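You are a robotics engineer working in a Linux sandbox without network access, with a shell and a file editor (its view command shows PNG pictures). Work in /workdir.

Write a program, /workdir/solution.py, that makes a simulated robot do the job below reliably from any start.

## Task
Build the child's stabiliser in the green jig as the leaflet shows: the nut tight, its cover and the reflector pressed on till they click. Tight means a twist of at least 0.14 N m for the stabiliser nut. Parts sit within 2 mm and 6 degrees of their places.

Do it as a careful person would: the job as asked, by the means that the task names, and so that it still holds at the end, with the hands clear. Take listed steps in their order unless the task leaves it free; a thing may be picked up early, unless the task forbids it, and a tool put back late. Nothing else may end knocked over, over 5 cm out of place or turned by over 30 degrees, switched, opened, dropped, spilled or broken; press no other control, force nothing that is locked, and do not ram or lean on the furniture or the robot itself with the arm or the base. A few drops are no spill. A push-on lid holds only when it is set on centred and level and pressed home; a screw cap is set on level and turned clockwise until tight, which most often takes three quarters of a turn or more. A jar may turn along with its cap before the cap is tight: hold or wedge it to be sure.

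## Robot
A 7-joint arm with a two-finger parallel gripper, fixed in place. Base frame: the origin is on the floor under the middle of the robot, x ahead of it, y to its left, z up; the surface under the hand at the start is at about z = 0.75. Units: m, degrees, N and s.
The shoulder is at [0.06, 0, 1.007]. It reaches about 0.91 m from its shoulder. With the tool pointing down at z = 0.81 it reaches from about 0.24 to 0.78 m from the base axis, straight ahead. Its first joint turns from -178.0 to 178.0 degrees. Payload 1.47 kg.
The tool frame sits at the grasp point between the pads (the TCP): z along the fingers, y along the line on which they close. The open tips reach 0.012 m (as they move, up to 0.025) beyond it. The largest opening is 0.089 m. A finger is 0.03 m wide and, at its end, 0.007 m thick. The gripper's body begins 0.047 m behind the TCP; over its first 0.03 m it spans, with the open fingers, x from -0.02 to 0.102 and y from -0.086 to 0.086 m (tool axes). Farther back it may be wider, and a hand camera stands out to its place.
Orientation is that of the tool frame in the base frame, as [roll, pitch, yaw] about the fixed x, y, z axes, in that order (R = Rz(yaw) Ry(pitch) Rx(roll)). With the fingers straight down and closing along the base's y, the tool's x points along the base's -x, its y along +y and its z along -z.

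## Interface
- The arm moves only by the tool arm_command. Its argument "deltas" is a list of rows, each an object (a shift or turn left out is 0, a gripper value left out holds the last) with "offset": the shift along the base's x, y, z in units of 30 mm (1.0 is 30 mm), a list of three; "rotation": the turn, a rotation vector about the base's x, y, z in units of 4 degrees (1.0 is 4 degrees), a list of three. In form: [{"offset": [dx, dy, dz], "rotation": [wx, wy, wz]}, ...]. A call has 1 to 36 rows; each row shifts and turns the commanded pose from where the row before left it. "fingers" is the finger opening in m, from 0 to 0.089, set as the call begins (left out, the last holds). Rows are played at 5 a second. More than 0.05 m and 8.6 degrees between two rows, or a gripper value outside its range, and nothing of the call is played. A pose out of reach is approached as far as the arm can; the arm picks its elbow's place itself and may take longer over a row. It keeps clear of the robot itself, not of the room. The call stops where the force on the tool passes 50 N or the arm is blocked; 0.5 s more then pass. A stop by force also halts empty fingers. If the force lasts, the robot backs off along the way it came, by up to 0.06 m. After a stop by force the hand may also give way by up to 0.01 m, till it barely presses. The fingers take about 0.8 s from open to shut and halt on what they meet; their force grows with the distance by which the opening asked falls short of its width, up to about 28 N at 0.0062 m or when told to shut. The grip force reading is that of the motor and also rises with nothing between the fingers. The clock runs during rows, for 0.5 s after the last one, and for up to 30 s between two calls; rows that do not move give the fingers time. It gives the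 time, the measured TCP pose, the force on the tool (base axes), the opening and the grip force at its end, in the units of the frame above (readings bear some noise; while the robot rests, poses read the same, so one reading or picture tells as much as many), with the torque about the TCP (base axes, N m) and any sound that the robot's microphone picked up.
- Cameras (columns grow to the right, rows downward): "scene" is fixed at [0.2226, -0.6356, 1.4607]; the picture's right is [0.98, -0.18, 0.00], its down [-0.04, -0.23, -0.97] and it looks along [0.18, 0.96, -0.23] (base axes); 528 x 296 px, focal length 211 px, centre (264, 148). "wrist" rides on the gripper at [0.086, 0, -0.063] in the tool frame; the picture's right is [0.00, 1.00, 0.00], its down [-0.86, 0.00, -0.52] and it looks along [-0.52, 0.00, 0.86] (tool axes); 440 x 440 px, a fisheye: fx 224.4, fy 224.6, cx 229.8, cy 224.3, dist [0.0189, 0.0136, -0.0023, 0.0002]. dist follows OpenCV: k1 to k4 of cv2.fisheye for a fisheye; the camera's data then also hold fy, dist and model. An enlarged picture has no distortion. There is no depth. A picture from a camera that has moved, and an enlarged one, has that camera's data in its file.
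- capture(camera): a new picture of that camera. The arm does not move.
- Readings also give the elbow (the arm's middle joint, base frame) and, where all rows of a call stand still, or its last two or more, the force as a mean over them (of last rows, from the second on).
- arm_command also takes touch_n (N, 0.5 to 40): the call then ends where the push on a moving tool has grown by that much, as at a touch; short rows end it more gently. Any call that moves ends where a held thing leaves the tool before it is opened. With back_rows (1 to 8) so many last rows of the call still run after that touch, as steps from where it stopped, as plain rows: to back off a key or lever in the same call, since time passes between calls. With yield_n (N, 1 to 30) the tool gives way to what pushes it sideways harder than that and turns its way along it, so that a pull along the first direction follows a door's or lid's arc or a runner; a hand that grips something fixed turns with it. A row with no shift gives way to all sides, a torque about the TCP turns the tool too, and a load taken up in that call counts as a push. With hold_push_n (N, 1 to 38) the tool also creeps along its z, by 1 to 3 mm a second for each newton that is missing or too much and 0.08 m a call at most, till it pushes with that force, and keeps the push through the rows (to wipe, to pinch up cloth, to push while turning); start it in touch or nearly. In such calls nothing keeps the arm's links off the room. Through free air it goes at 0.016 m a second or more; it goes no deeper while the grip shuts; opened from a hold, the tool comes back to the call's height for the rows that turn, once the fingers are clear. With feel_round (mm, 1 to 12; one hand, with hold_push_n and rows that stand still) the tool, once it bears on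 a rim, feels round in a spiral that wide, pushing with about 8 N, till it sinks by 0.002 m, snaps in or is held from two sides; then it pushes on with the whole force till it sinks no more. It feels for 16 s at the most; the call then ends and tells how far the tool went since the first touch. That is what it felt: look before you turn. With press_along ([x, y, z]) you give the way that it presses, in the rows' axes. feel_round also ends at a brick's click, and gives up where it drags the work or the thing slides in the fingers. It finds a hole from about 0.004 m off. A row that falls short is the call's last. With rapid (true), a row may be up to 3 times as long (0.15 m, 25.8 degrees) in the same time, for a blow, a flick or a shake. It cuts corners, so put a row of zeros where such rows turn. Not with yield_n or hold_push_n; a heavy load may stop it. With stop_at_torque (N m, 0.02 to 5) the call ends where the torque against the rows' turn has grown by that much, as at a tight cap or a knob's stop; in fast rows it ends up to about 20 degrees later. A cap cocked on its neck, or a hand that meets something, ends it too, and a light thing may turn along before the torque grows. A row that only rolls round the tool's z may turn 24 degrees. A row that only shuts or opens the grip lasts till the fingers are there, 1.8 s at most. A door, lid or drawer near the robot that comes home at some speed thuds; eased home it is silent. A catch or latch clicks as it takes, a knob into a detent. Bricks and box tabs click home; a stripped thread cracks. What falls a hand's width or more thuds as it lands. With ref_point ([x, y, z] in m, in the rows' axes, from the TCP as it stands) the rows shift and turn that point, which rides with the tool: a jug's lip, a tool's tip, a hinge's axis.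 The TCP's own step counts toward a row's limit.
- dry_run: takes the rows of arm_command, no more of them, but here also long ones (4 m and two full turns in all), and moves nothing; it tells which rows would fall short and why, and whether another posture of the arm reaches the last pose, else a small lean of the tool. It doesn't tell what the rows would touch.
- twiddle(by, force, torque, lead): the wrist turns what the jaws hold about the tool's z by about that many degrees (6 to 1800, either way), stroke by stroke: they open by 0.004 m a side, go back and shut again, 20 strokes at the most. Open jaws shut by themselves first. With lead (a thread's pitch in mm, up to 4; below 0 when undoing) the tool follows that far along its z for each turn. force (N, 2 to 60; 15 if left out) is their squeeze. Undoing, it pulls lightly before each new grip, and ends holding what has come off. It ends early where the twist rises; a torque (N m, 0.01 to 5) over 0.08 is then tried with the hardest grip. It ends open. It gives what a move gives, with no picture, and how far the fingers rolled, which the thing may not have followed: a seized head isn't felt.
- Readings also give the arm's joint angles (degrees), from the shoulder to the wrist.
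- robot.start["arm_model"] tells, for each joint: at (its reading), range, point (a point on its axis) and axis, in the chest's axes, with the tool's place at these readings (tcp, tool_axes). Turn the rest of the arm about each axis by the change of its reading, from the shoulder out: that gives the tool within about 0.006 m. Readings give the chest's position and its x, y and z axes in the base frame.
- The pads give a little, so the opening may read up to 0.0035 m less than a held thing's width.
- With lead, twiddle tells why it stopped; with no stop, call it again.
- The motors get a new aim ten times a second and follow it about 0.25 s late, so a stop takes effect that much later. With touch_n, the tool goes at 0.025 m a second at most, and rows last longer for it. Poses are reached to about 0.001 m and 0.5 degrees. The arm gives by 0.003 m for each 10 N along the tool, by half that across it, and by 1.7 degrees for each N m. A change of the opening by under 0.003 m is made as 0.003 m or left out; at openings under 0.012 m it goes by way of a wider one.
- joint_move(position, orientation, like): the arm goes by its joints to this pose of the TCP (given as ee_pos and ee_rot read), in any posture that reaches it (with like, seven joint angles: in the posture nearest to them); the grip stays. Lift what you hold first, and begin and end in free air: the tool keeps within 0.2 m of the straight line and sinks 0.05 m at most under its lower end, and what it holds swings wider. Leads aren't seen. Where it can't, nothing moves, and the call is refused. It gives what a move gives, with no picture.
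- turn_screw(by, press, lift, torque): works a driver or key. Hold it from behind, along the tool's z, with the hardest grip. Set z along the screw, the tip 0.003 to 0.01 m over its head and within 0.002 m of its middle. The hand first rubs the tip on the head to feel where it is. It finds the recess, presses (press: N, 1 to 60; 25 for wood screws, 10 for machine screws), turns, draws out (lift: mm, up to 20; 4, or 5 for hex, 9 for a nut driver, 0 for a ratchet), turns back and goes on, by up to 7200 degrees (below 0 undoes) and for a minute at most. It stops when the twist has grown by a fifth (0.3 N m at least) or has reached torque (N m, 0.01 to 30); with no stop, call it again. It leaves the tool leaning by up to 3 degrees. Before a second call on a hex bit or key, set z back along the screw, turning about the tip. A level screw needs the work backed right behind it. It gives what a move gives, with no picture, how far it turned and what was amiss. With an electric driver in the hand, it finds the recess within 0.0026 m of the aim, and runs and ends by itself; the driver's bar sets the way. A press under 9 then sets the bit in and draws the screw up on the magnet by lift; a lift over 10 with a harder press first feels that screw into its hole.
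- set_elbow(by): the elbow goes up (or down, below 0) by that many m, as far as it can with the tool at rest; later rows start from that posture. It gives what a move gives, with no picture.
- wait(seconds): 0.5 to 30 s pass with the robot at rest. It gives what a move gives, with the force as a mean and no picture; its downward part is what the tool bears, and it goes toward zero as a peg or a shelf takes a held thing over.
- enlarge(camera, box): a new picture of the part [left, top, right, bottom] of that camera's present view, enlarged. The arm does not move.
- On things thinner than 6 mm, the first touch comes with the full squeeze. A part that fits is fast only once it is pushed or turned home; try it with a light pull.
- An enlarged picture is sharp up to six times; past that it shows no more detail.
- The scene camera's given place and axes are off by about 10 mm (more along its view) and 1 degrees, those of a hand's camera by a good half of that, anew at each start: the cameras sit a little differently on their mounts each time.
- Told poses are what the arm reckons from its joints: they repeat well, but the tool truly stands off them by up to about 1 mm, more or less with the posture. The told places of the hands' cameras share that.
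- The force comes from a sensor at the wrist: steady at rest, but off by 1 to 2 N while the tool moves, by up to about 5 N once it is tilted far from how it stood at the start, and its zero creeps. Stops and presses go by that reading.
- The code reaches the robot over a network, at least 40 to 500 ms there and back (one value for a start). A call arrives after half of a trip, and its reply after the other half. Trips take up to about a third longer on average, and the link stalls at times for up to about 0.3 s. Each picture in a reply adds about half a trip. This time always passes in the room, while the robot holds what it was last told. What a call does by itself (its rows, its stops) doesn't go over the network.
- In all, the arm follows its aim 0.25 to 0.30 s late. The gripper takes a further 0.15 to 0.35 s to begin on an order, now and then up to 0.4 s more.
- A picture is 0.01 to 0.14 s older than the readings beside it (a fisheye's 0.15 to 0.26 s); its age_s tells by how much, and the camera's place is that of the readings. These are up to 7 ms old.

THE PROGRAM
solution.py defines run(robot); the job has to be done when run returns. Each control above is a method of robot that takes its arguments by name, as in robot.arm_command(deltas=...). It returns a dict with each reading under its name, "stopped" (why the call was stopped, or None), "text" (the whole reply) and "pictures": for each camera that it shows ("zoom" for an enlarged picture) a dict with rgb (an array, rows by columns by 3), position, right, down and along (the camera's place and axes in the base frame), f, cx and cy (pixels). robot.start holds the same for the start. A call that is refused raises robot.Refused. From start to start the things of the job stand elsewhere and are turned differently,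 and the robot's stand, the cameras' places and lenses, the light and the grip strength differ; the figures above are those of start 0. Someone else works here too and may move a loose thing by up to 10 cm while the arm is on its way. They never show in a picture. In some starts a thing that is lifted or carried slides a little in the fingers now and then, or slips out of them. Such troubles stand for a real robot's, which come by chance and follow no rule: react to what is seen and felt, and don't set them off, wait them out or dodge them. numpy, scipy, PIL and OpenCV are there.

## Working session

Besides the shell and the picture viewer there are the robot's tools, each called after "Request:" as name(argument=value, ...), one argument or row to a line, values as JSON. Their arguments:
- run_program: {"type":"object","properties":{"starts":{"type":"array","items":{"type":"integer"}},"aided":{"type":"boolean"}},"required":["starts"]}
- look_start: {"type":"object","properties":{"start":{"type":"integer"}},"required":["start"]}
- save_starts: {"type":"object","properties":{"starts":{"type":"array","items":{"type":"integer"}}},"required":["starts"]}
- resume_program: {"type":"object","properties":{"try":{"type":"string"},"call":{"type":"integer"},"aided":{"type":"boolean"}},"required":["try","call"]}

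Start 0 reads:
time: 0.0
ee_pos: [0.2584, 0.4228, 1.0921]
ee_rot: [180.0, 0.0, 180.0]
wrist_force: [0.0, 0.0, 0.0]
ft_torque: [0.0, 0.0, 0.0]
finger_gap: 0.0887
grasp_force: 0.0
joint angles: [64.6, -2.1, 0.2, 98.7, 0.0, 83.3, -115.1]
elbow: [0.078, 0.038, 1.302]
chest position: [0.0001, 0.0001, 1.007]
chest axes: [[1.0, -0.0002, 0.0], [0.0002, 1.0, 0.0], [0.0, 0.0, 1.0]]
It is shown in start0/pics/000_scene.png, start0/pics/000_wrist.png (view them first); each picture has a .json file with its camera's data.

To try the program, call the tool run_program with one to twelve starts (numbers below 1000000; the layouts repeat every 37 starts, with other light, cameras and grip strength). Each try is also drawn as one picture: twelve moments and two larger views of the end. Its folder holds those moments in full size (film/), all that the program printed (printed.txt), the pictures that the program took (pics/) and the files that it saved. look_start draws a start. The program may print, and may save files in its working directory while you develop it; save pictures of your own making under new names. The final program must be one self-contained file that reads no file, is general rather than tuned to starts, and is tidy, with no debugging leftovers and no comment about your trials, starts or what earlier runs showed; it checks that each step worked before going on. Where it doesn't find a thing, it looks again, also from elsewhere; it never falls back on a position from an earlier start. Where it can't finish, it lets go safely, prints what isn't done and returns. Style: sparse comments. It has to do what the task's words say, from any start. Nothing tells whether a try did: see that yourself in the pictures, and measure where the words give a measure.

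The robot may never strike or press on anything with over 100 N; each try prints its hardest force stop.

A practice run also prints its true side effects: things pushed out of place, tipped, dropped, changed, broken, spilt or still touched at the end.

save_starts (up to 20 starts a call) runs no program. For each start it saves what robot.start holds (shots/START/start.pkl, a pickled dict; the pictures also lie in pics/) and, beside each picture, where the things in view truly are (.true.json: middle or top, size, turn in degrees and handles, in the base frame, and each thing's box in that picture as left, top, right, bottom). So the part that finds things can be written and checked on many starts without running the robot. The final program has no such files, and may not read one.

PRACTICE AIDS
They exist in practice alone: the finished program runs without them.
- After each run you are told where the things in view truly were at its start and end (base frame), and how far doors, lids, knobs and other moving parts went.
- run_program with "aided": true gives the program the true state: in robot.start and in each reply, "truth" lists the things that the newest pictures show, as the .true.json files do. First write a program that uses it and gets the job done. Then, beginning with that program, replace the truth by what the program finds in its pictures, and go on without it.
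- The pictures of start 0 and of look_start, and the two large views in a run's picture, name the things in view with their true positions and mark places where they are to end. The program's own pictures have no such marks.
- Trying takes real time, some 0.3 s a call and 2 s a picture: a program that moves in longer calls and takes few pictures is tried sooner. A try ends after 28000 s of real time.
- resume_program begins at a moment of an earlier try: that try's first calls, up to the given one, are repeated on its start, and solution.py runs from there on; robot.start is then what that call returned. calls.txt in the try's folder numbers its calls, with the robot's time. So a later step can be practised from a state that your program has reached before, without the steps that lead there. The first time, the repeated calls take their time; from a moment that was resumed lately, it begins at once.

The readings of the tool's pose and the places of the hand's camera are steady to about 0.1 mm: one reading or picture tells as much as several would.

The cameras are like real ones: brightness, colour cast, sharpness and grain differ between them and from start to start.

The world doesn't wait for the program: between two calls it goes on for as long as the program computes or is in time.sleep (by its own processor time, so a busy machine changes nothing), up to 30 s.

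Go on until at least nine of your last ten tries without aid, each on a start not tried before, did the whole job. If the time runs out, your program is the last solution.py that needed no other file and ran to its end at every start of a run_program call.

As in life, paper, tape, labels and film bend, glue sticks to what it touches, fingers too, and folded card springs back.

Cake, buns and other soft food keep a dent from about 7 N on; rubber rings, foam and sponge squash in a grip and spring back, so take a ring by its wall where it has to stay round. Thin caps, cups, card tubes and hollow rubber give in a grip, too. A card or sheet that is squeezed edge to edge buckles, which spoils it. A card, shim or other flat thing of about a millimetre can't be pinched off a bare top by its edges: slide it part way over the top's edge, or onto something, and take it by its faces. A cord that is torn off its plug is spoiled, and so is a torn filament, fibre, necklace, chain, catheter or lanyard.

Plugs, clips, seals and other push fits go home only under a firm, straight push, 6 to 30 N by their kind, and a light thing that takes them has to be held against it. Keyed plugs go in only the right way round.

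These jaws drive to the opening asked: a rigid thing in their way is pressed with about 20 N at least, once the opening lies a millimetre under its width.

```bash
cd /workdir; ls -laR . | head -50; cat start0/pics/*.json; nproc; free -g; python3 -c "import sys, numpy, scipy, cv2, PIL; print(sys.version, numpy.__version__, scipy.__version__, cv2.__version__, PIL.__version__)"; pip list 2>/dev/null
```

```text
.:
total 16
drwxr-xr-x  4 agent agent 4096 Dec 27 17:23 .
drwxr-xr-x 22 root  root  4096 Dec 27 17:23 ..
drwxr-xr-x  2 agent agent 4096 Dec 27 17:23 pics
drwxr-xr-x  3 agent agent 4096 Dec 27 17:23 start0

./pics:
total 8
drwxr-xr-x 2 agent agent 4096 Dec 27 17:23 .
drwxr-xr-x 4 agent agent 4096 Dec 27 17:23 ..

./start0:
total 12
drwxr-xr-x 3 agent agent 4096 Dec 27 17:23 .
drwxr-xr-x 4 agent agent 4096 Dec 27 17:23 ..
drwxr-xr-x 2 agent agent 4096 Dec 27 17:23 pics

./start0/pics:
total 576
drwxr-xr-x 2 agent agent   4096 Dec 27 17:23 .
drwxr-xr-x 3 agent agent   4096 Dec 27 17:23 ..
-rw-r--r-- 1 agent agent    198 Jan  1  1970 000_scene.json
-rw-r--r-- 1 agent agent 249003 Jan  1  1970 000_scene.png
-rw-r--r-- 1 agent agent    273 Jan  1  1970 000_wrist.json
-rw-r--r-- 1 agent agent 321751 Jan  1  1970 000_wrist.png
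{"position": [0.2226, -0.6356, 1.4607], "right": [0.9836, -0.1803, 0.0], "down": [-0.0416, -0.2268, -0.973], "along": [0.1754, 0.9571, -0.2306], "f": 211.4, "cx": 264.0, "cy": 148.0, "age_s": 0.039}{"position": [0.1725, 0.4232, 1.1554], "right": [0.0013, 1.0, -0.0006], "down": [0.8558, -0.0008, 0.5173], "along": [0.5173, -0.0013, -0.8558], "f": 224.4, "cx": 229.8, "cy": 224.3, "fy": 224.6, "dist": [0.0189, 0.0136, -0.0023, 0.0002], "model": "fisheye", "age_s": 0.217}2
               total        used        free      shared  buff/cache   available
Mem:               3           0           3           0           0           3
Swap:              0           0           0
3.13.15 (main, Aug  5 2026, 12:25:43) [GCC 15.3.0] 2.3.5 1.16.1 4.12.0 12.3.0
```

View /workdir/start0/pics/000_scene.png

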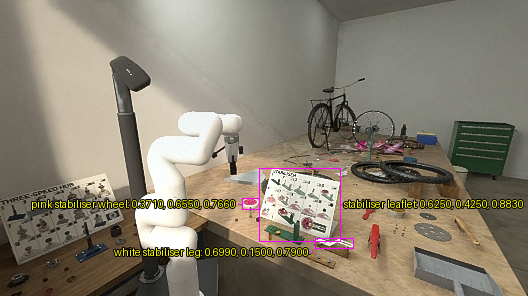

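View /workdir/start0/pics/000_wrist.png

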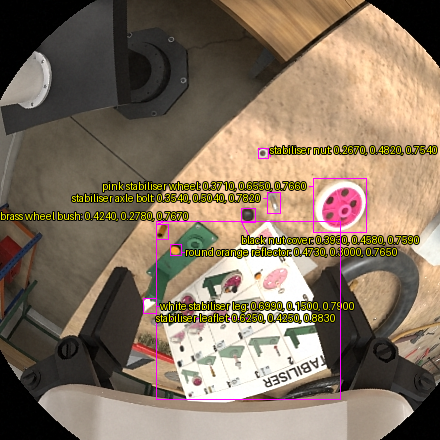

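Request:
save_starts(
  starts=[0,1,2,3,4,5,6,7,8,9,10,11,12,13,14,15,16,17,18,19],
)

```text
shots/0: start.pkl, pics/000_scene.true.json, pics/000_wrist.true.json
shots/1: start.pkl, pics/000_scene.true.json, pics/000_wrist.true.json
shots/2: start.pkl, pics/000_scene.true.json, pics/000_wrist.true.json
shots/3: start.pkl, pics/000_scene.true.json, pics/000_wrist.true.json
shots/4: start.pkl, pics/000_scene.true.json, pics/000_wrist.true.json
shots/5: start.pkl, pics/000_scene.true.json, pics/000_wrist.true.json
shots/6: start.pkl, pics/000_scene.true.json, pics/000_wrist.true.json
shots/7: start.pkl, pics/000_scene.true.json, pics/000_wrist.true.json
shots/8: start.pkl, pics/000_scene.true.json, pics/000_wrist.true.json
shots/9: start.pkl, pics/000_scene.true.json, pics/000_wrist.true.json
shots/10: start.pkl, pics/000_scene.true.json, pics/000_wrist.true.json
shots/11: start.pkl, pics/000_scene.true.json, pics/000_wrist.true.json
shots/12: start.pkl, pics/000_scene.true.json, pics/000_wrist.true.json
shots/13: start.pkl, pics/000_scene.true.json, pics/000_wrist.true.json
shots/14: start.pkl, pics/000_scene.true.json, pics/000_wrist.true.json
shots/15: start.pkl, pics/000_scene.true.json, pics/000_wrist.true.json
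shots/16: start.pkl, pics/000_scene.true.json, pics/000_wrist.true.json
shots/17: start.pkl, pics/000_scene.true.json, pics/000_wrist.true.json
shots/18: start.pkl, pics/000_scene.true.json, pics/000_wrist.true.json
shots/19: start.pkl, pics/000_scene.true.json, pics/000_wrist.true.json
```

```bash
cd /workdir; cat > solution.py <<'EOF'
import numpy as np
from PIL import Image
def run(robot):
    print({k:v for k,v in robot.start.items() if k not in ('pictures',)})
    r = robot.enlarge(camera='scene', box=[255,160,345,245])
    print(r['text'])
    r = robot.enlarge(camera='wrist', box=[150,220,350,420])
    r = robot.enlarge(camera='wrist', box=[140,200,240,300])
    r = robot.enlarge(camera='wrist', box=[230,130,380,250])
    print({k:v for k,v in r.items() if k not in ('pictures',)})
    print({k:(v if k!='rgb' else v.shape) for k,v in r['pictures']['zoom'].items()})
EOF
```

```text
(no output)
```

Request:
run_program(
  starts=[0],
  aided=true,
)

```text
start 0: the program ran to its end; ended at 1 s after 4 calls; force stops 0; side effects: none; picture: runs/002_start0/film.png
truly, at the start (base frame, m): stabiliser axle bolt middle [0.354, 0.504, 0.782], turned -68.0 degrees; brass wheel bush middle [0.424, 0.278, 0.767], turned -174.0 degrees; pink stabiliser wheel middle [0.371, 0.655, 0.766], turned -114.0 degrees; white stabiliser leg middle [0.699, 0.15, 0.79], turned -46.0 degrees; stabiliser nut middle [0.267, 0.482, 0.754], turned 152.0 degrees; black nut cover middle [0.393, 0.458, 0.759], turned -144.0 degrees; round orange reflector middle [0.473, 0.3, 0.765], turned 63.0 degrees; stabiliser leaflet middle [0.625, 0.425, 0.883], turned -44.0 degrees
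truly, at the end (base frame, m): stabiliser axle bolt middle [0.354, 0.504, 0.782], turned -68.0 degrees; brass wheel bush middle [0.424, 0.278, 0.767], turned -174.0 degrees; pink stabiliser wheel middle [0.371, 0.655, 0.766], turned -114.0 degrees; white stabiliser leg middle [0.699, 0.15, 0.79], turned -46.0 degrees; stabiliser nut middle [0.267, 0.482, 0.754], turned 152.0 degrees; black nut cover middle [0.393, 0.458, 0.759], turned -144.0 degrees; round orange reflector middle [0.473, 0.3, 0.765], turned 63.0 degrees; stabiliser leaflet middle [0.625, 0.425, 0.883], turned -44.0 degrees
': [0.625, 0.425, 0.883], 'size': [0.42, 0.193, 0.265], 'yaw': -44.0, 'tilt': 0, 'foot_top_z': [0.75, 1.015]}], 'arm_model': {'at': [64.62, -2.07, 0.23, 98.75, 0.0, 83.31, -115.12], 'range': [[-175.0, 175.0], [-116.0, 118.0], [-175.0, 175.0], [-3.0, 181.0], [-175.0, 175.0], [-95.0, 178.0], [-175.0, 175.0]], 'point': [[0.06, 0.0, 0.0], [0.06, 0.0, 0.0], [0.0555, -0.0096, 0.2928], [0.0778, 0.0379, 0.2947], [0.2261, 0.354, 0.3318], [0.2261, 0.354, 0.3318], [0.2585, 0.4228, 0.2349]], 'axis': [[0.0, 0.0, 1.0], [-0.9035, 0.4286, 0.0], [-0.0155, -0.0326, 0.9994], [-0.9052, 0.425, -0.0001], [0.4221, 0.8991, -0.1163], [-0.9052, 0.4249, -0.0002], [0.0003, 0.0001, -1.0]], 'slides': [False, False, False, False, False, False, False], 'tcp': [0.2585, 0.4229, 0.0851], 'tool_axes': [[-1.0, 0.0004, -0.0003], [0.0004, 1.0, 0.0001], [0.0003, 0.0001, -1.0]]}}
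3.48 times; it has an f, cx and cy of its own
{'stopped': None, 'text': '2.35 times; it has an f, cx and cy of its own', '2.35 times; it has an f, cx and cy of its own': '', 'truth': [{'name': 'stabiliser axle bolt', 'centre': [0.354, 0.504, 0.782], 'size': [0.017, 0.02, 0.065], 'yaw': -68.0, 'tilt': 0, 'foot_top_z': [0.75, 0.815]}, {'name': 'brass wheel bush', 'centre': [0.424, 0.278, 0.767], 'size': [0.015, 0.014, 0.034], 'yaw': -174.0, 'tilt': 0, 'foot_top_z': [0.75, 0.784]}, {'name': 'pink stabiliser wheel', 'centre': [0.371, 0.655, 0.766], 'size': [0.116, 0.116, 0.033], 'yaw': -114.0, 'tilt': 0, 'foot_top_z': [0.75, 0.783]}, {'name': 'white stabiliser leg', 'centre': [0.699, 0.15, 0.79], 'size': [0.178, 0.026, 0.04], 'yaw': -46.0, 'tilt': 0, 'foot_top_z': [0.77, 0.81]}, {'name': 'stabiliser nut', 'centre': [0.267, 0.482, 0.754], 'size': [0.017, 0.02, 0.008], 'yaw': 152.0, 'tilt': 0, 'foot_top_z': [0.75, 0.758]}, {'name': 'black nut cover', 'centre': [0.393, 0.458, 0.759], 'size': [0.026, 0.026, 0.018], 'yaw': -144.0, 'tilt': 0, 'foot_top_z': [0.75, 0.768]}, {'name': 'round orange reflector', 'centre': [0.473, 0.3, 0.765], 'size': [0.023, 0.023, 0.015], 'yaw': 63.0, 'tilt': 0, 'foot_top_z': [0.758, 0.773]}, {'name': 'stabiliser leaflet', 'centre': [0.625, 0.425, 0.883], 'size': [0.42, 0.193, 0.265], 'yaw': -44.0, 'tilt': 0, 'foot_top_z': [0.75, 1.015]}]}
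{'position': array([0.1724, 0.4233, 1.1553]), 'right': array([ 1.2e-03,  1.0e+00, -9.0e-04]), 'down': array([ 8.558e-01, -5.000e-04,  5.173e-01]), 'along': array([ 0.5173, -0.0015, -0.8558]), 'f': 528.2, 'cx': -0.8, 'cy': 322.6, 'age_s': 0.206, 'rgb': (440, 440, 3)}
```

```bash
cd /workdir; ls -R runs shots/0; cat runs/002_start0/printed.txt | head -c 3000; cat shots/0/pics/*.true.json
```

```text
runs:
002_start0

runs/002_start0:
calls.txt
film
film.png
pics
printed.txt
solution.py

runs/002_start0/film:
00_0s.png
01_0s.png
02_0s.png
03_0s.png
04_0s.png
05_0s.png
06_1s.png
07_1s.png
08_1s.png
09_1s.png
10_1s.png
11_1s.png

runs/002_start0/pics:
000_scene.json
000_scene.png
000_wrist.json
000_wrist.png
001_zoom.json
001_zoom.png
002_zoom.json
002_zoom.png
003_zoom.json
003_zoom.png
004_zoom.json
004_zoom.png

shots/0:
pics
start.pkl

shots/0/pics:
000_scene.json
000_scene.png
000_scene.true.json
000_wrist.json
000_wrist.png
000_wrist.true.json
{'stopped': None, 'text': 'time: 0.0\nee_pos: [0.2584, 0.4228, 1.0921]\nee_rot: [180.0, 0.0, 180.0]\nwrist_force: [0.0, 0.0, 0.0]\nft_torque: [0.0, 0.0, 0.0]\nfinger_gap: 0.0887\ngrasp_force: 0.0\njoint angles: [64.6, -2.1, 0.2, 98.7, 0.0, 83.3, -115.1]\nelbow: [0.078, 0.038, 1.302]\nchest position: [0.0001, 0.0001, 1.007]\nchest axes: [[1.0, -0.0002, 0.0], [0.0002, 1.0, 0.0], [0.0, 0.0, 1.0]]', 'time': 0.0, 'ee_pos': [0.2584, 0.4228, 1.0921], 'ee_rot': [180.0, 0.0, 180.0], 'wrist_force': [0.0, 0.0, 0.0], 'ft_torque': [0.0, 0.0, 0.0], 'finger_gap': 0.0887, 'grasp_force': 0.0, 'joint angles': [64.6, -2.1, 0.2, 98.7, 0.0, 83.3, -115.1], 'elbow': [0.078, 0.038, 1.302], 'chest position': [0.0001, 0.0001, 1.007], 'chest axes': [[1.0, -0.0002, 0.0], [0.0002, 1.0, 0.0], [0.0, 0.0, 1.0]], 'truth': [{'name': 'stabiliser axle bolt', 'centre':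 [0.354, 0.504, 0.782], 'size': [0.017, 0.02, 0.065], 'yaw': -68.0, 'tilt': 0, 'foot_top_z': [0.75, 0.815]}, {'name': 'brass wheel bush', 'centre': [0.424, 0.278, 0.767], 'size': [0.015, 0.014, 0.034], 'yaw': -174.0, 'tilt': 0, 'foot_top_z': [0.75, 0.784]}, {'name': 'pink stabiliser wheel', 'centre': [0.371, 0.655, 0.766], 'size': [0.116, 0.116, 0.033], 'yaw': -114.0, 'tilt': 0, 'foot_top_z': [0.75, 0.783]}, {'name': 'white stabiliser leg', 'centre': [0.699, 0.15, 0.79], 'size': [0.178, 0.026, 0.04], 'yaw': -46.0, 'tilt': 0, 'foot_top_z': [0.77, 0.81]}, {'name': 'stabiliser nut', 'centre': [0.267, 0.482, 0.754], 'size': [0.017, 0.02, 0.008], 'yaw': 152.0, 'tilt': 0, 'foot_top_z': [0.75, 0.758]}, {'name': 'black nut cover', 'centre': [0.393, 0.458, 0.759], 'size': [0.026, 0.026, 0.018], 'yaw': -144.0, 'tilt': 0, 'foot_top_z': [0.75, 0.768]}, {'name': 'round orange reflector', 'centre': [0.473, 0.3, 0.765], 'size': [0.023, 0.023, 0.015], 'yaw': 63.0, 'tilt': 0, 'foot_top_z': [0.758, 0.773]}, {'name': 'stabiliser leaflet', 'centre': [0.625, 0.425, 0.883], 'size': [0.42, 0.193, 0.265], 'yaw': -44.0, 'tilt': 0, 'foot_top_z': [0.75, 1.015]}], 'arm_model': {'at': [64.62, -2.07, 0.23, 98.75, 0.0, 83.31, -115.12], 'range': [[-175.0, 175.0], [-116.0, 118.0], [-175.0, 175.0], [-3.0, 181.0], [-175.0, 175.0], [-95.0, 178.0], [-175.0, 175.0]], 'point': [[0.06, 0.0, 0.0], [0.06, 0.0, 0.0], [0.0555, -0.0096, 0.2928], [0.0778, 0.0379, 0.2947], [0.2261, 0.354, 0.3318], [0.2261, 0.354, 0.3318], [0.2585, 0.4228, 0.2349]], 'axis': [[0.0, 0.0, 1.0], [-0.9035, 0.4286, 0.0], [-0.0155, -0.0326, 0.9994], [-0.9052, 0.425, -0.0001], [0.4221, 0.8991, -0.1163], [-0.9052, 0.4249, -0.0002], [0.0003, 0.0001, -1.0]], 'slides': [False, False, False, False, False, False, False], 'tcp': [0.2585, 0.4229, 0.0851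], 'tool_axes': [[-1.0, 0.0004, -0.0003], [0.0004, 1.0, 0.0001], [0.0003, 0.0001, -1.0]]}}
3.48 times; it has an f, cx and cy of its own
{'stopped': None, 'text': '2.35 times; it has an f, cx and cy of its own', '2.35 times; it has an f, cx and cy of its own': '', 'truth': [{'name': 'stabiliser axle bolt', 'centre': [0.354, 0.504, 0.782], 'size': [0.{"time_s": 0.0, "things": [{"name": "stabiliser axle bolt", "centre": [0.354, 0.504, 0.782], "size": [0.017, 0.02, 0.065], "yaw": -68.0, "tilt": 0, "foot_top_z": [0.75, 0.815]}, {"name": "brass wheel bush", "centre": [0.424, 0.278, 0.767], "size": [0.015, 0.014, 0.034], "yaw": -174.0, "tilt": 0, "foot_top_z": [0.75, 0.784]}, {"name": "pink stabiliser wheel", "centre": [0.371, 0.655, 0.766], "size": [0.116, 0.116, 0.033], "yaw": -114.0, "tilt": 0, "foot_top_z": [0.75, 0.783], "box": [242, 198, 259, 209]}, {"name": "white stabiliser leg", "centre": [0.699, 0.15, 0.79], "size": [0.178, 0.026, 0.04], "yaw": -46.0, "tilt": 0, "foot_top_z": [0.77, 0.81], "box": [315, 238, 353, 248]}, {"name": "stabiliser nut", "centre": [0.267, 0.482, 0.754], "size": [0.017, 0.02, 0.008], "yaw": 152.0, "tilt": 0, "foot_top_z": [0.75, 0.758]}, {"name": "black nut cover", "centre": [0.393, 0.458, 0.759], "size": [0.026, 0.026, 0.018], "yaw": -144.0, "tilt": 0, "foot_top_z": [0.75, 0.768]}, {"name": "round orange reflector", "centre": [0.473, 0.3, 0.765], "size": [0.023, 0.023, 0.015], "yaw": 63.0, "tilt": 0, "foot_top_z": [0.758, 0.773]}, {"name": "stabiliser leaflet", "centre": [0.625, 0.425, 0.883], "size": [0.42, 0.193, 0.265], "yaw": -44.0, "tilt": 0, "foot_top_z": [0.75, 1.015], "box": [259, 168, 340, 241]}]}{"time_s": 0.0, "things": [{"name": "stabiliser axle bolt", "centre": [0.354, 0.504, 0.782], "size": [0.017, 0.02, 0.065], "yaw": -68.0, "tilt":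 0, "foot_top_z": [0.75, 0.815], "box": [267, 192, 280, 213]}, {"name": "brass wheel bush", "centre": [0.424, 0.278, 0.767], "size": [0.015, 0.014, 0.034], "yaw": -174.0, "tilt": 0, "foot_top_z": [0.75, 0.784], "box": [156, 224, 168, 239]}, {"name": "pink stabiliser wheel", "centre": [0.371, 0.655, 0.766], "size": [0.116, 0.116, 0.033], "yaw": -114.0, "tilt": 0, "foot_top_z": [0.75, 0.783], "box": [313, 178, 366, 232]}, {"name": "white stabiliser leg", "centre": [0.699, 0.15, 0.79], "size": [0.178, 0.026, 0.04], "yaw": -46.0, "tilt": 0, "foot_top_z": [0.77, 0.81], "box": [143, 298, 156, 313]}, {"name": "stabiliser nut", "centre": [0.267, 0.482, 0.754], "size": [0.017, 0.02, 0.008], "yaw": 152.0, "tilt": 0, "foot_top_z": [0.75, 0.758], "box": [258, 148, 268, 158]}, {"name": "black nut cover", "centre": [0.393, 0.458, 0.759], "size": [0.026, 0.026, 0.018], "yaw": -144.0, "tilt": 0, "foot_top_z": [0.75, 0.768], "box": [241, 208, 255, 222]}, {"name": "round orange reflector", "centre": [0.473, 0.3, 0.765], "size": [0.023, 0.023, 0.015], "yaw": 63.0, "tilt": 0, "foot_top_z": [0.758, 0.773], "box": [170, 244, 181, 255]}, {"name": "stabiliser leaflet", "centre": [0.625, 0.425, 0.883], "size": [0.42, 0.193, 0.265], "yaw": -44.0, "tilt": 0, "foot_top_z": [0.75, 1.015], "box": [156, 221, 340, 399]}]}
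```

View /workdir/runs/002_start0/film.png

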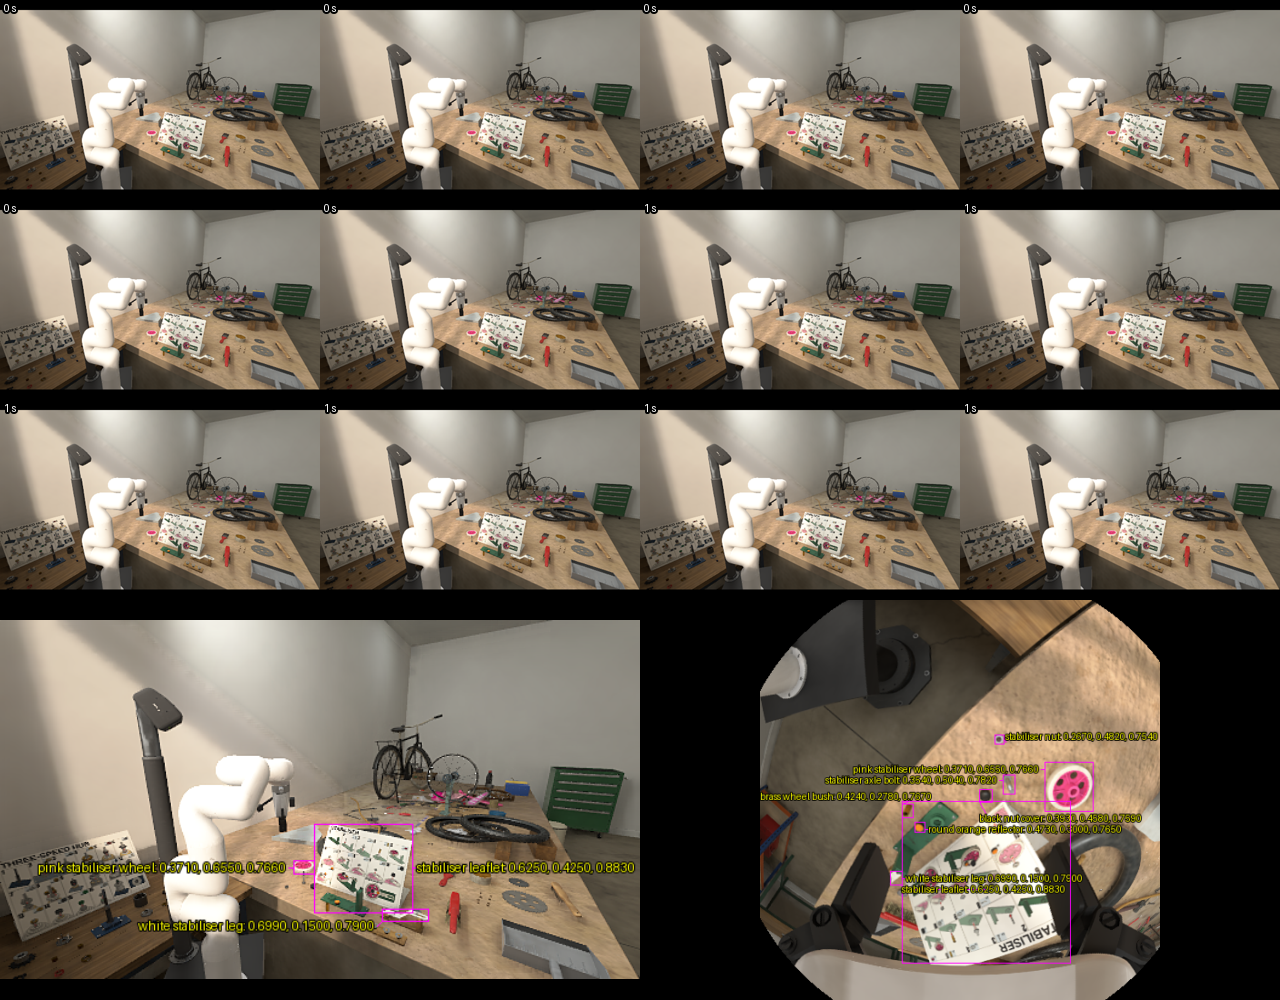

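```bash
cd /workdir; python3 -c "
from PIL import Image
ims=[Image.open(f'runs/002_start0/pics/00{i}_zoom.png') for i in (1,2,3,4)]
print([i.size for i in ims])
ims[1]=ims[1].rotate(180)
o=Image.new('RGB',(1760,1760))
for k,i in enumerate(ims):
    s=880/max(i.size)
    o.paste(i.resize((int(i.width*s),int(i.height*s)),Image.LANCZOS),((k%2)*880,(k//2)*880))
o.save('pics/a.png')"
```

```text
[(528, 296), (440, 440), (440, 440), (440, 440)]
```

View /workdir/pics/a.png

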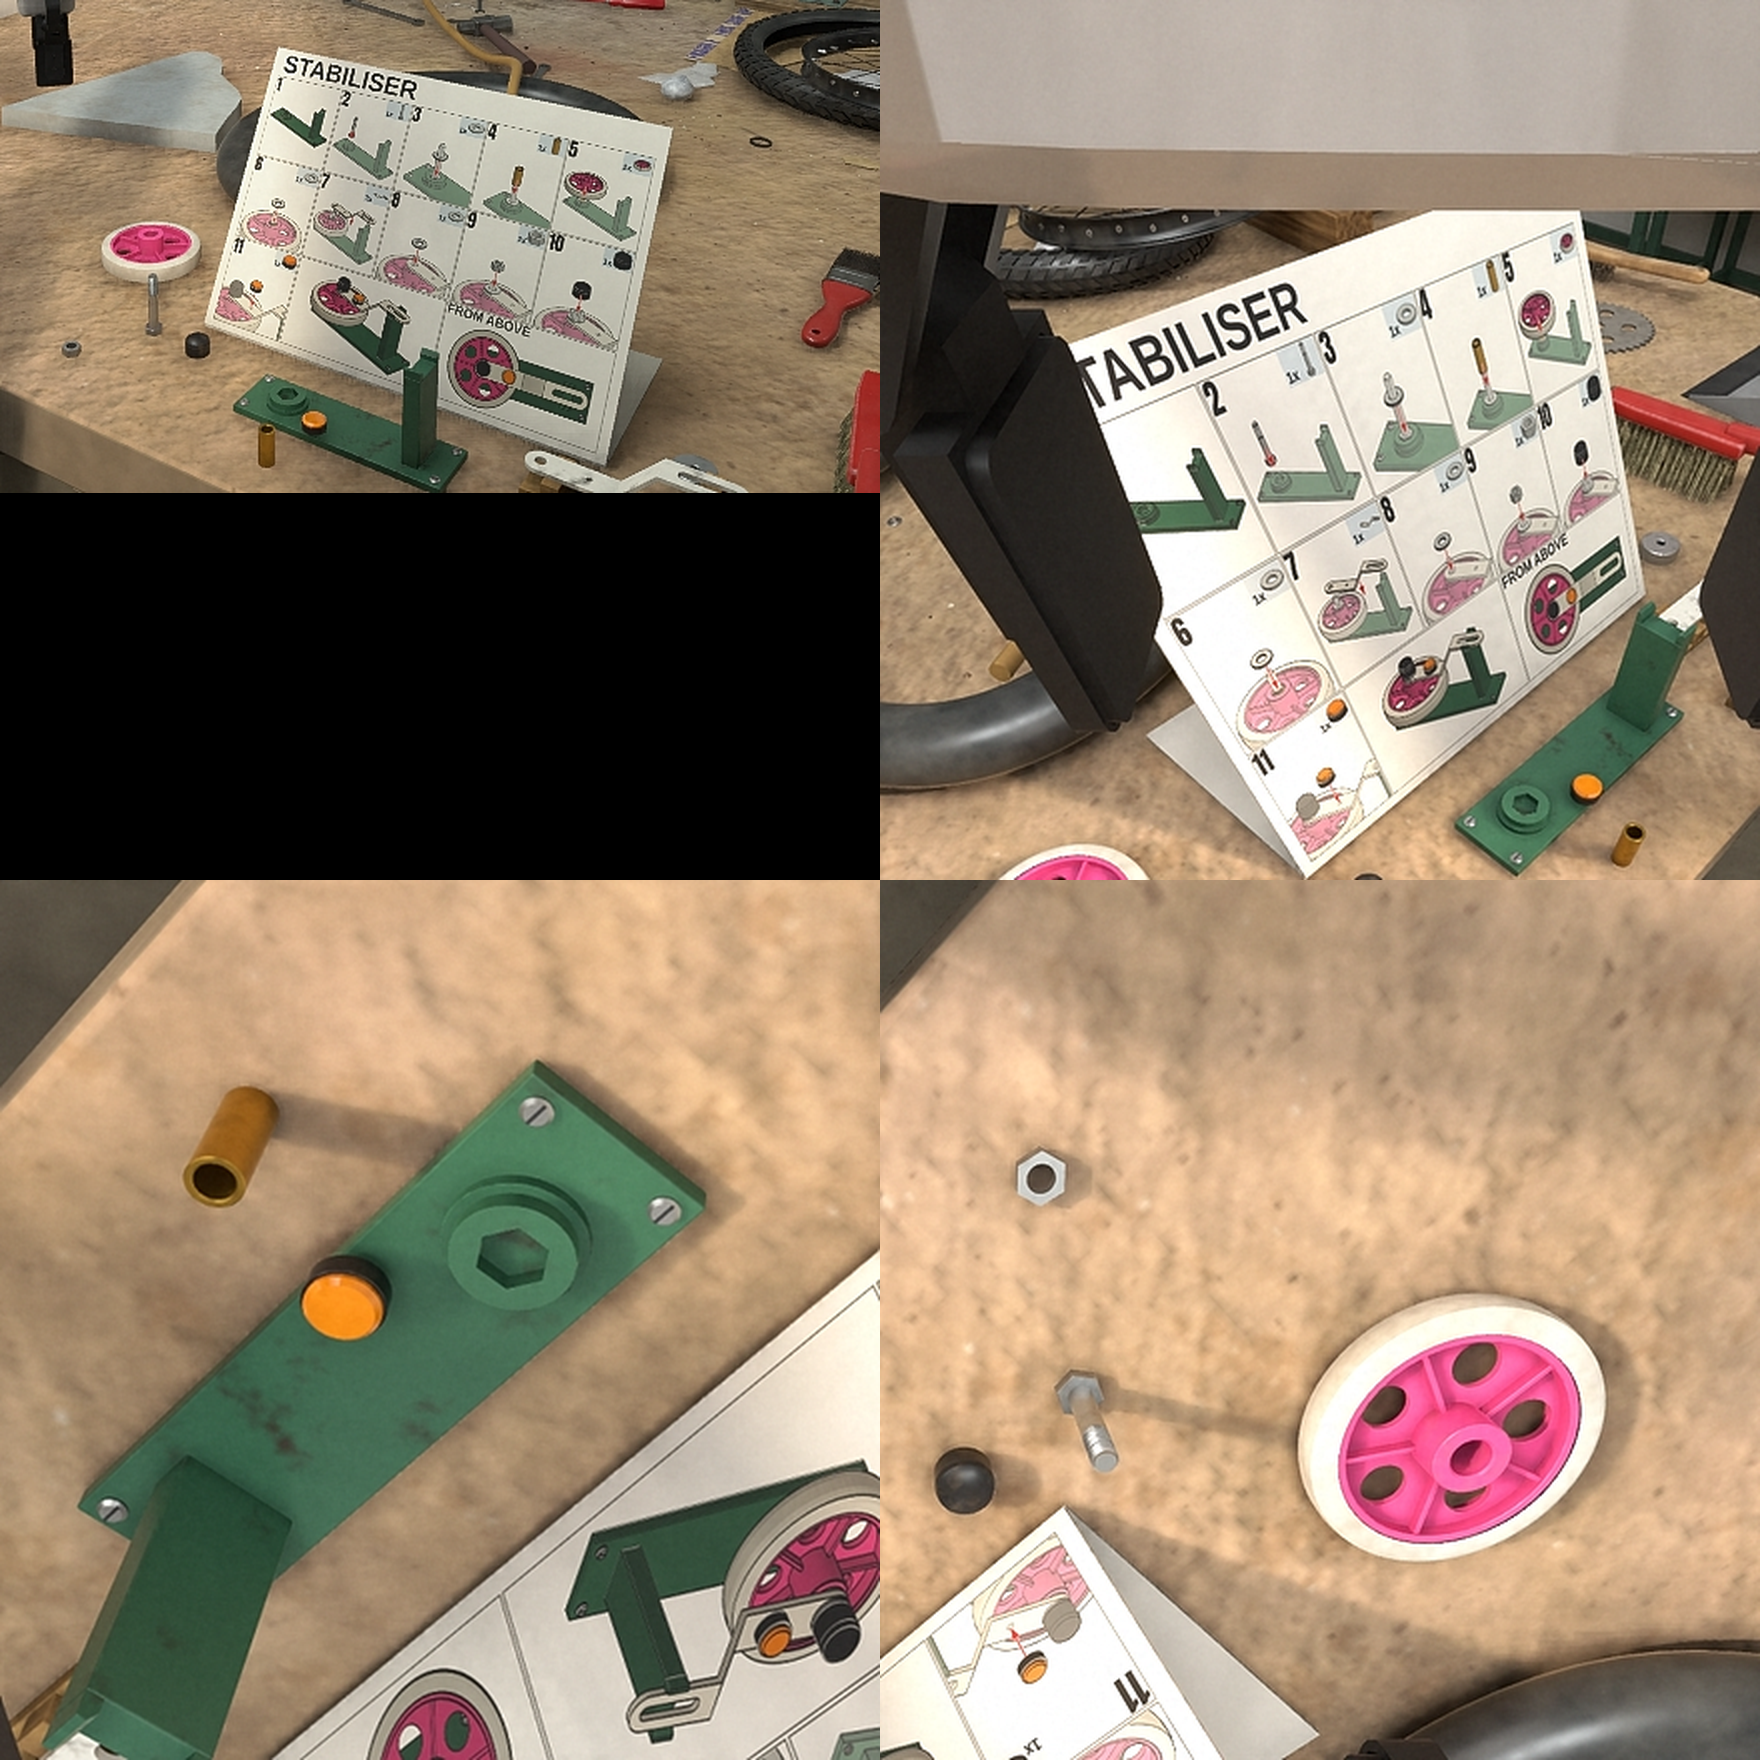

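```bash
cd /workdir; cat > lay.py <<'EOF'
import json,pickle,sys,glob
for s in map(int,sys.argv[1:]):
    d=pickle.load(open(f'shots/{s}/start.pkl','rb'))
    print('start',s,d['ee_pos'],d['ee_rot'],d['joint angles'],d['chest position'],d['chest axes'][0], d['pictures']['scene']['position'])
    t={}
    for c in ('scene','wrist'):
        for x in json.load(open(f'shots/{s}/pics/000_{c}.true.json'))['things']:
            k=(x['name'],tuple(x['centre']))
            t.setdefault(k,[x,''])
            if 'box' in x: t[k][1]+=c[0]
    for k,(x,v) in t.items(): print('   ',x['name'].ljust(28),x['centre'],x['size'],x['yaw'],x['tilt'],x['foot_top_z'],v, {a:b for a,b in x.items() if a not in ('name','centre','size','yaw','tilt','foot_top_z','box')})
EOF
python3 lay.py 0 1 2 3 4 5 6 7 8 9
```

```text
start 0 [0.2584, 0.4228, 1.0921] [180.0, 0.0, 180.0] [64.6, -2.1, 0.2, 98.7, 0.0, 83.3, -115.1] [0.0001, 0.0001, 1.007] [1.0, -0.0002, 0.0] [ 0.2226 -0.6356  1.4607]
    stabiliser axle bolt         [0.354, 0.504, 0.782] [0.017, 0.02, 0.065] -68.0 0 [0.75, 0.815] w {}
    brass wheel bush             [0.424, 0.278, 0.767] [0.015, 0.014, 0.034] -174.0 0 [0.75, 0.784] w {}
    pink stabiliser wheel        [0.371, 0.655, 0.766] [0.116, 0.116, 0.033] -114.0 0 [0.75, 0.783] sw {}
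    white stabiliser leg         [0.699, 0.15, 0.79] [0.178, 0.026, 0.04] -46.0 0 [0.77, 0.81] sw {}
    stabiliser nut               [0.267, 0.482, 0.754] [0.017, 0.02, 0.008] 152.0 0 [0.75, 0.758] w {}
    black nut cover              [0.393, 0.458, 0.759] [0.026, 0.026, 0.018] -144.0 0 [0.75, 0.768] w {}
    round orange reflector       [0.473, 0.3, 0.765] [0.023, 0.023, 0.015] 63.0 0 [0.758, 0.773] w {}
    stabiliser leaflet           [0.625, 0.425, 0.883] [0.42, 0.193, 0.265] -44.0 0 [0.75, 1.015] sw {}
start 1 [0.0347, 0.4129, 1.1113] [179.9, 0.0, 180.0] [92.7, -12.1, 0.7, 106.1, 0.1, 85.9, -86.6] [0.0, -0.0001, 1.0069] [1.0, -0.0002, 0.0] [0.2233 0.6435 1.451 ]
    stabiliser axle bolt         [0.245, 0.682, 0.782] [0.017, 0.02, 0.065] -150.0 0 [0.75, 0.815] sw {}
    brass wheel bush             [0.49, 0.337, 0.767] [0.015, 0.014, 0.034] -85.0 0 [0.75, 0.784] w {}
    pink stabiliser wheel        [0.338, 0.782, 0.766] [0.116, 0.116, 0.033] -37.0 0 [0.75, 0.783] sw {}
    white stabiliser leg         [0.701, 0.295, 0.79] [0.178, 0.026, 0.04] -50.0 0 [0.77, 0.81] sw {}
    black nut cover              [0.249, 0.602, 0.759] [0.026, 0.026, 0.018] 150.0 0 [0.75, 0.768] sw {}
start 2 [0.3673, 0.1359, 1.1263] [180.0, 0.0, -180.0] [58.2, -29.7, -24.1, 115.4, -11.7, 91.9, -143.4] [-0.0002, 0.0, 1.0071] [1.0, -0.0002, 0.0] [ 0.0568 -0.6407  1.4545]
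    stabiliser axle bolt         [0.325, 0.552, 0.782] [0.017, 0.02, 0.065] -26.0 0 [0.75, 0.815] w {}
    stabiliser washer            [0.579, 0.141, 0.771] [0.025, 0.024, 0.002] -53.0 0 [0.77, 0.772] w {}
    brass wheel bush             [0.378, 0.607, 0.767] [0.015, 0.014, 0.034] 52.0 0 [0.75, 0.784] w {}
    pink stabiliser wheel        [0.244, 0.706, 0.766] [0.116, 0.116, 0.033] 43.0 0 [0.75, 0.783] sw {}
    stabiliser washer            [0.606, 0.105, 0.771] [0.025, 0.024, 0.002] -53.0 0 [0.77, 0.772] w {}
    white stabiliser leg         [0.677, 0.168, 0.79] [0.178, 0.026, 0.04] -55.0 0 [0.77, 0.81] sw {}
    stabiliser washer            [0.634, 0.069, 0.771] [0.025, 0.024, 0.002] -53.0 0 [0.77, 0.772] w {}
    stabiliser nut               [0.318, 0.487, 0.754] [0.017, 0.02, 0.008] 50.0 0 [0.75, 0.758] w {}
    black nut cover              [0.421, 0.274, 0.759] [0.026, 0.026, 0.018] 119.0 0 [0.75, 0.768] w {}
    washer peg board             [0.606, 0.105, 0.762] [0.14, 0.044, 0.025] -53.0 0 [0.75, 0.775] sw {}
start 3 [0.0224, 0.5114, 1.1167] [179.9, 0.0, -179.9] [92.4, 8.1, 2.1, 82.6, -0.3, 89.3, -85.7] [0.0, -0.0001, 1.0069] [1.0, -0.0002, 0.0] [ 0.3993 -0.4866  1.2972]
    stabiliser axle bolt         [0.051, 0.67, 0.782] [0.017, 0.02, 0.065] -110.0 0 [0.75, 0.815] w {}
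    brass wheel bush             [0.333, 0.47, 0.767] [0.015, 0.014, 0.034] -19.0 0 [0.75, 0.784] w {}
    pink stabiliser wheel        [0.181, 0.765, 0.766] [0.116, 0.116, 0.033] 166.0 0 [0.75, 0.783] sw {}
    white stabiliser leg         [0.544, 0.252, 0.79] [0.178, 0.026, 0.04] -45.0 0 [0.77, 0.81] sw {}
    stabiliser nut               [0.242, 0.517, 0.754] [0.017, 0.02, 0.008] -164.0 0 [0.75, 0.758] w {}
    black nut cover              [0.162, 0.525, 0.759] [0.026, 0.026, 0.018] -88.0 0 [0.75, 0.768] w {}
start 4 [0.3888, 0.0522, 1.0772] [180.0, 0.0, 180.0] [81.3, -50.1, -45.3, 122.9, -33.2, 96.0, -135.6] [0.0, -0.0002, 1.007] [1.0, -0.0002, 0.0] [0.2247 0.4953 1.4507]
    stabiliser axle bolt         [0.217, 0.735, 0.782] [0.017, 0.02, 0.065] -33.0 0 [0.75, 0.815] s {}
    stabiliser washer            [0.596, 0.212, 0.771] [0.025, 0.024, 0.002] -43.0 0 [0.77, 0.772] w {}
    brass wheel bush             [0.332, 0.538, 0.767] [0.015, 0.014, 0.034] -13.0 0 [0.75, 0.784] w {}
    pink stabiliser wheel        [0.281, 0.638, 0.766] [0.116, 0.116, 0.033] -132.0 0 [0.75, 0.783] sw {}
    stabiliser washer            [0.629, 0.181, 0.771] [0.025, 0.024, 0.002] -43.0 0 [0.77, 0.772] w {}
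    white stabiliser leg         [0.646, 0.278, 0.79] [0.178, 0.026, 0.04] -42.0 0 [0.77, 0.81] sw {}
    stabiliser washer            [0.661, 0.15, 0.771] [0.025, 0.024, 0.002] -43.0 0 [0.77, 0.772] w {}
    stabiliser nut               [0.334, 0.462, 0.754] [0.017, 0.02, 0.008] -31.0 0 [0.75, 0.758] w {}
    black nut cover              [0.426, 0.343, 0.759] [0.026, 0.026, 0.018] 152.0 0 [0.75, 0.768] w {}
    washer peg board             [0.629, 0.181, 0.762] [0.14, 0.044, 0.025] -43.0 0 [0.75, 0.775] sw {}
start 5 [0.1089, 0.4144, 1.0834] [-180.0, 0.0, -180.0] [82.5, -11.8, 0.7, 110.4, 0.1, 81.5, -96.9] [-0.0001, 0.0, 1.007] [1.0, 0.0, 0.0] [0.3989 0.6448 1.4501]
    stabiliser axle bolt         [0.492, 0.379, 0.782] [0.017, 0.02, 0.065] 101.0 0 [0.75, 0.815] sw {}
    stabiliser washer            [0.524, 0.187, 0.771] [0.025, 0.024, 0.002] -49.0 0 [0.77, 0.772] s {}
    brass wheel bush             [0.32, 0.443, 0.767] [0.015, 0.014, 0.034] 44.0 0 [0.75, 0.784] sw {}
    pink stabiliser wheel        [0.205, 0.668, 0.766] [0.116, 0.116, 0.033] -126.0 0 [0.75, 0.783] sw {}
    stabiliser washer            [0.554, 0.153, 0.771] [0.025, 0.024, 0.002] -49.0 0 [0.77, 0.772] s {}
    white stabiliser leg         [0.638, 0.206, 0.79] [0.178, 0.026, 0.04] -54.0 0 [0.77, 0.81] sw {}
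    stabiliser washer            [0.584, 0.119, 0.771] [0.025, 0.024, 0.002] -49.0 0 [0.77, 0.772] s {}
    stabiliser nut               [0.275, 0.532, 0.754] [0.017, 0.02, 0.008] -111.0 0 [0.75, 0.758] w {}
    black nut cover              [0.168, 0.55, 0.759] [0.026, 0.026, 0.018] 66.0 0 [0.75, 0.768] sw {}
    round orange reflector       [0.469, 0.235, 0.757] [0.023, 0.023, 0.015] -53.0 0 [0.75, 0.765] sw {}
start 6 [0.2652, -0.3082, 1.1132] [180.0, 0.0, 179.9] [-56.1, -20.2, -0.2, 113.1, -0.1, 87.1, 123.8] [-0.0001, 0.0002, 1.007] [1.0, 0.0, 0.0] [0.2185 0.6365 1.2976]
    stabiliser axle bolt         [0.606, -0.261, 0.782] [0.017, 0.02, 0.065] 149.0 0 [0.75, 0.815] sw {}
    stabiliser washer            [0.198, -0.604, 0.771] [0.025, 0.024, 0.002] -132.0 0 [0.77, 0.772] w {}
    brass wheel bush             [0.479, -0.402, 0.767] [0.015, 0.014, 0.034] -105.0 0 [0.75, 0.784] w {}
    pink stabiliser wheel        [0.7, -0.353, 0.766] [0.116, 0.116, 0.033] -78.0 0 [0.75, 0.783] sw {}
    stabiliser washer            [0.168, -0.638, 0.771] [0.025, 0.024, 0.002] -132.0 0 [0.77, 0.772] w {}
    white stabiliser leg         [0.213, -0.714, 0.79] [0.178, 0.026, 0.04] -137.0 0 [0.77, 0.81] sw {}
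    stabiliser washer            [0.138, -0.671, 0.771] [0.025, 0.024, 0.002] -132.0 0 [0.77, 0.772] w {}
    stabiliser nut               [0.293, -0.507, 0.754] [0.017, 0.02, 0.008] -4.0 0 [0.75, 0.758] w {}
    black nut cover              [0.373, -0.565, 0.759] [0.026, 0.026, 0.018] 36.0 0 [0.75, 0.768] w {}
    round orange reflector       [0.237, -0.547, 0.757] [0.023, 0.023, 0.015] -101.0 0 [0.75, 0.765] w {}
start 7 [0.3802, 0.0942, 1.1029] [-180.0, 0.0, 179.9] [67.5, -36.3, -34.8, 119.7, -19.8, 91.4, -142.2] [0.0, -0.0, 1.0073] [1.0, -0.0002, 0.0] [ 0.2283 -0.4895  1.4572]
    stabiliser axle bolt         [0.473, 0.285, 0.782] [0.017, 0.02, 0.065] -65.0 0 [0.75, 0.815] w {}
    stabiliser washer            [0.576, 0.21, 0.771] [0.025, 0.024, 0.002] -37.0 0 [0.77, 0.772] w {}
    brass wheel bush             [0.431, 0.325, 0.767] [0.015, 0.014, 0.034] -60.0 0 [0.75, 0.784] w {}
    pink stabiliser wheel        [0.225, 0.644, 0.766] [0.116, 0.116, 0.033] -155.0 0 [0.75, 0.783] sw {}
    stabiliser washer            [0.612, 0.183, 0.771] [0.025, 0.024, 0.002] -37.0 0 [0.77, 0.772] w {}
    white stabiliser leg         [0.707, 0.205, 0.79] [0.178, 0.026, 0.04] -49.0 0 [0.77, 0.81] sw {}
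    stabiliser washer            [0.648, 0.156, 0.771] [0.025, 0.024, 0.002] -37.0 0 [0.77, 0.772] w {}
    stabiliser nut               [0.343, 0.517, 0.754] [0.017, 0.02, 0.008] 164.0 0 [0.75, 0.758] w {}
    black nut cover              [0.395, 0.533, 0.759] [0.026, 0.026, 0.018] 15.0 0 [0.75, 0.768] w {}
    round orange reflector       [0.52, 0.342, 0.765] [0.023, 0.023, 0.015] 111.0 0 [0.758, 0.773] w {}
    washer peg board             [0.612, 0.183, 0.762] [0.14, 0.044, 0.025] -37.0 0 [0.75, 0.775] sw {}
start 8 [0.3599, 0.114, 1.1212] [180.0, 0.0, -180.0] [73.4, -38.6, -33.7, 117.8, -20.4, 95.4, -136.1] [0.0, 0.0002, 1.0071] [1.0, -0.0002, 0.0] [0.3963 0.4949 1.4505]
    stabiliser axle bolt         [0.368, 0.407, 0.782] [0.017, 0.02, 0.065] 62.0 0 [0.75, 0.815] sw {}
    stabiliser washer            [0.54, 0.261, 0.771] [0.025, 0.024, 0.002] -33.0 0 [0.77, 0.772] sw {}
    brass wheel bush             [0.279, 0.534, 0.767] [0.015, 0.014, 0.034] 43.0 0 [0.75, 0.784] sw {}
    pink stabiliser wheel        [0.338, 0.775, 0.766] [0.116, 0.116, 0.033] -13.0 0 [0.75, 0.783] sw {}
    stabiliser washer            [0.578, 0.237, 0.771] [0.025, 0.024, 0.002] -33.0 0 [0.77, 0.772] sw {}
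    white stabiliser leg         [0.665, 0.265, 0.79] [0.178, 0.026, 0.04] -49.0 0 [0.77, 0.81] sw {}
    stabiliser washer            [0.616, 0.212, 0.771] [0.025, 0.024, 0.002] -33.0 0 [0.77, 0.772] sw {}
    stabiliser nut               [0.441, 0.342, 0.754] [0.017, 0.02, 0.008] 160.0 0 [0.75, 0.758] w {}
    black nut cover              [0.391, 0.533, 0.759] [0.026, 0.026, 0.018] 167.0 0 [0.75, 0.768] sw {}
    round orange reflector       [0.706, 0.312, 0.757] [0.023, 0.023, 0.015] 74.0 0 [0.75, 0.765] sw {}
    washer peg board             [0.578, 0.237, 0.762] [0.14, 0.044, 0.025] -33.0 0 [0.75, 0.775] sw {}
start 9 [-0.0609, 0.3791, 1.1329] [-180.0, 0.0, -179.8] [106.6, -14.2, 1.0, 104.4, 0.2, 89.7, -72.7] [0.0, 0.0001, 1.0071] [1.0, -0.0002, 0.0] [0.216  0.4986 1.4497]
    stabiliser axle bolt         [0.291, 0.756, 0.782] [0.017, 0.02, 0.065] 48.0 0 [0.75, 0.815] sw {}
    stabiliser washer            [0.376, 0.258, 0.771] [0.025, 0.024, 0.002] -37.0 0 [0.77, 0.772] s {}
    brass wheel bush             [0.205, 0.535, 0.767] [0.015, 0.014, 0.034] 127.0 0 [0.75, 0.784] w {}
    pink stabiliser wheel        [0.09, 0.636, 0.766] [0.116, 0.116, 0.033] -61.0 0 [0.75, 0.783] sw {}
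    stabiliser washer            [0.412, 0.231, 0.771] [0.025, 0.024, 0.002] -37.0 0 [0.77, 0.772] s {}
    white stabiliser leg         [0.499, 0.267, 0.79] [0.178, 0.026, 0.04] -45.0 0 [0.77, 0.81] sw {}
    stabiliser washer            [0.448, 0.204, 0.771] [0.025, 0.024, 0.002] -37.0 0 [0.77, 0.772] s {}
    stabiliser nut               [0.244, 0.723, 0.754] [0.017, 0.02, 0.008] 144.0 0 [0.75, 0.758] w {}
    black nut cover              [0.132, 0.49, 0.759] [0.026, 0.026, 0.018] 134.0 0 [0.75, 0.768] sw {}
    round orange reflector       [0.613, 0.207, 0.757] [0.023, 0.023, 0.015] -177.0 0 [0.75, 0.765] s {}
```

```bash
cd /workdir; python3 -c "
from PIL import Image
o=Image.new('RGB',(440*4,440*3))
for k in range(12):
    o.paste(Image.open(f'shots/{k}/pics/000_wrist.png'),((k%4)*440,(k//4)*440))
o.save('pics/a.png')
o=Image.new('RGB',(528*3,296*4))
for k in range(12):
    o.paste(Image.open(f'shots/{k}/pics/000_scene.png'),((k%3)*528,(k//3)*296))
o.save('pics/b.png')
"
```

```text
(no output)
```

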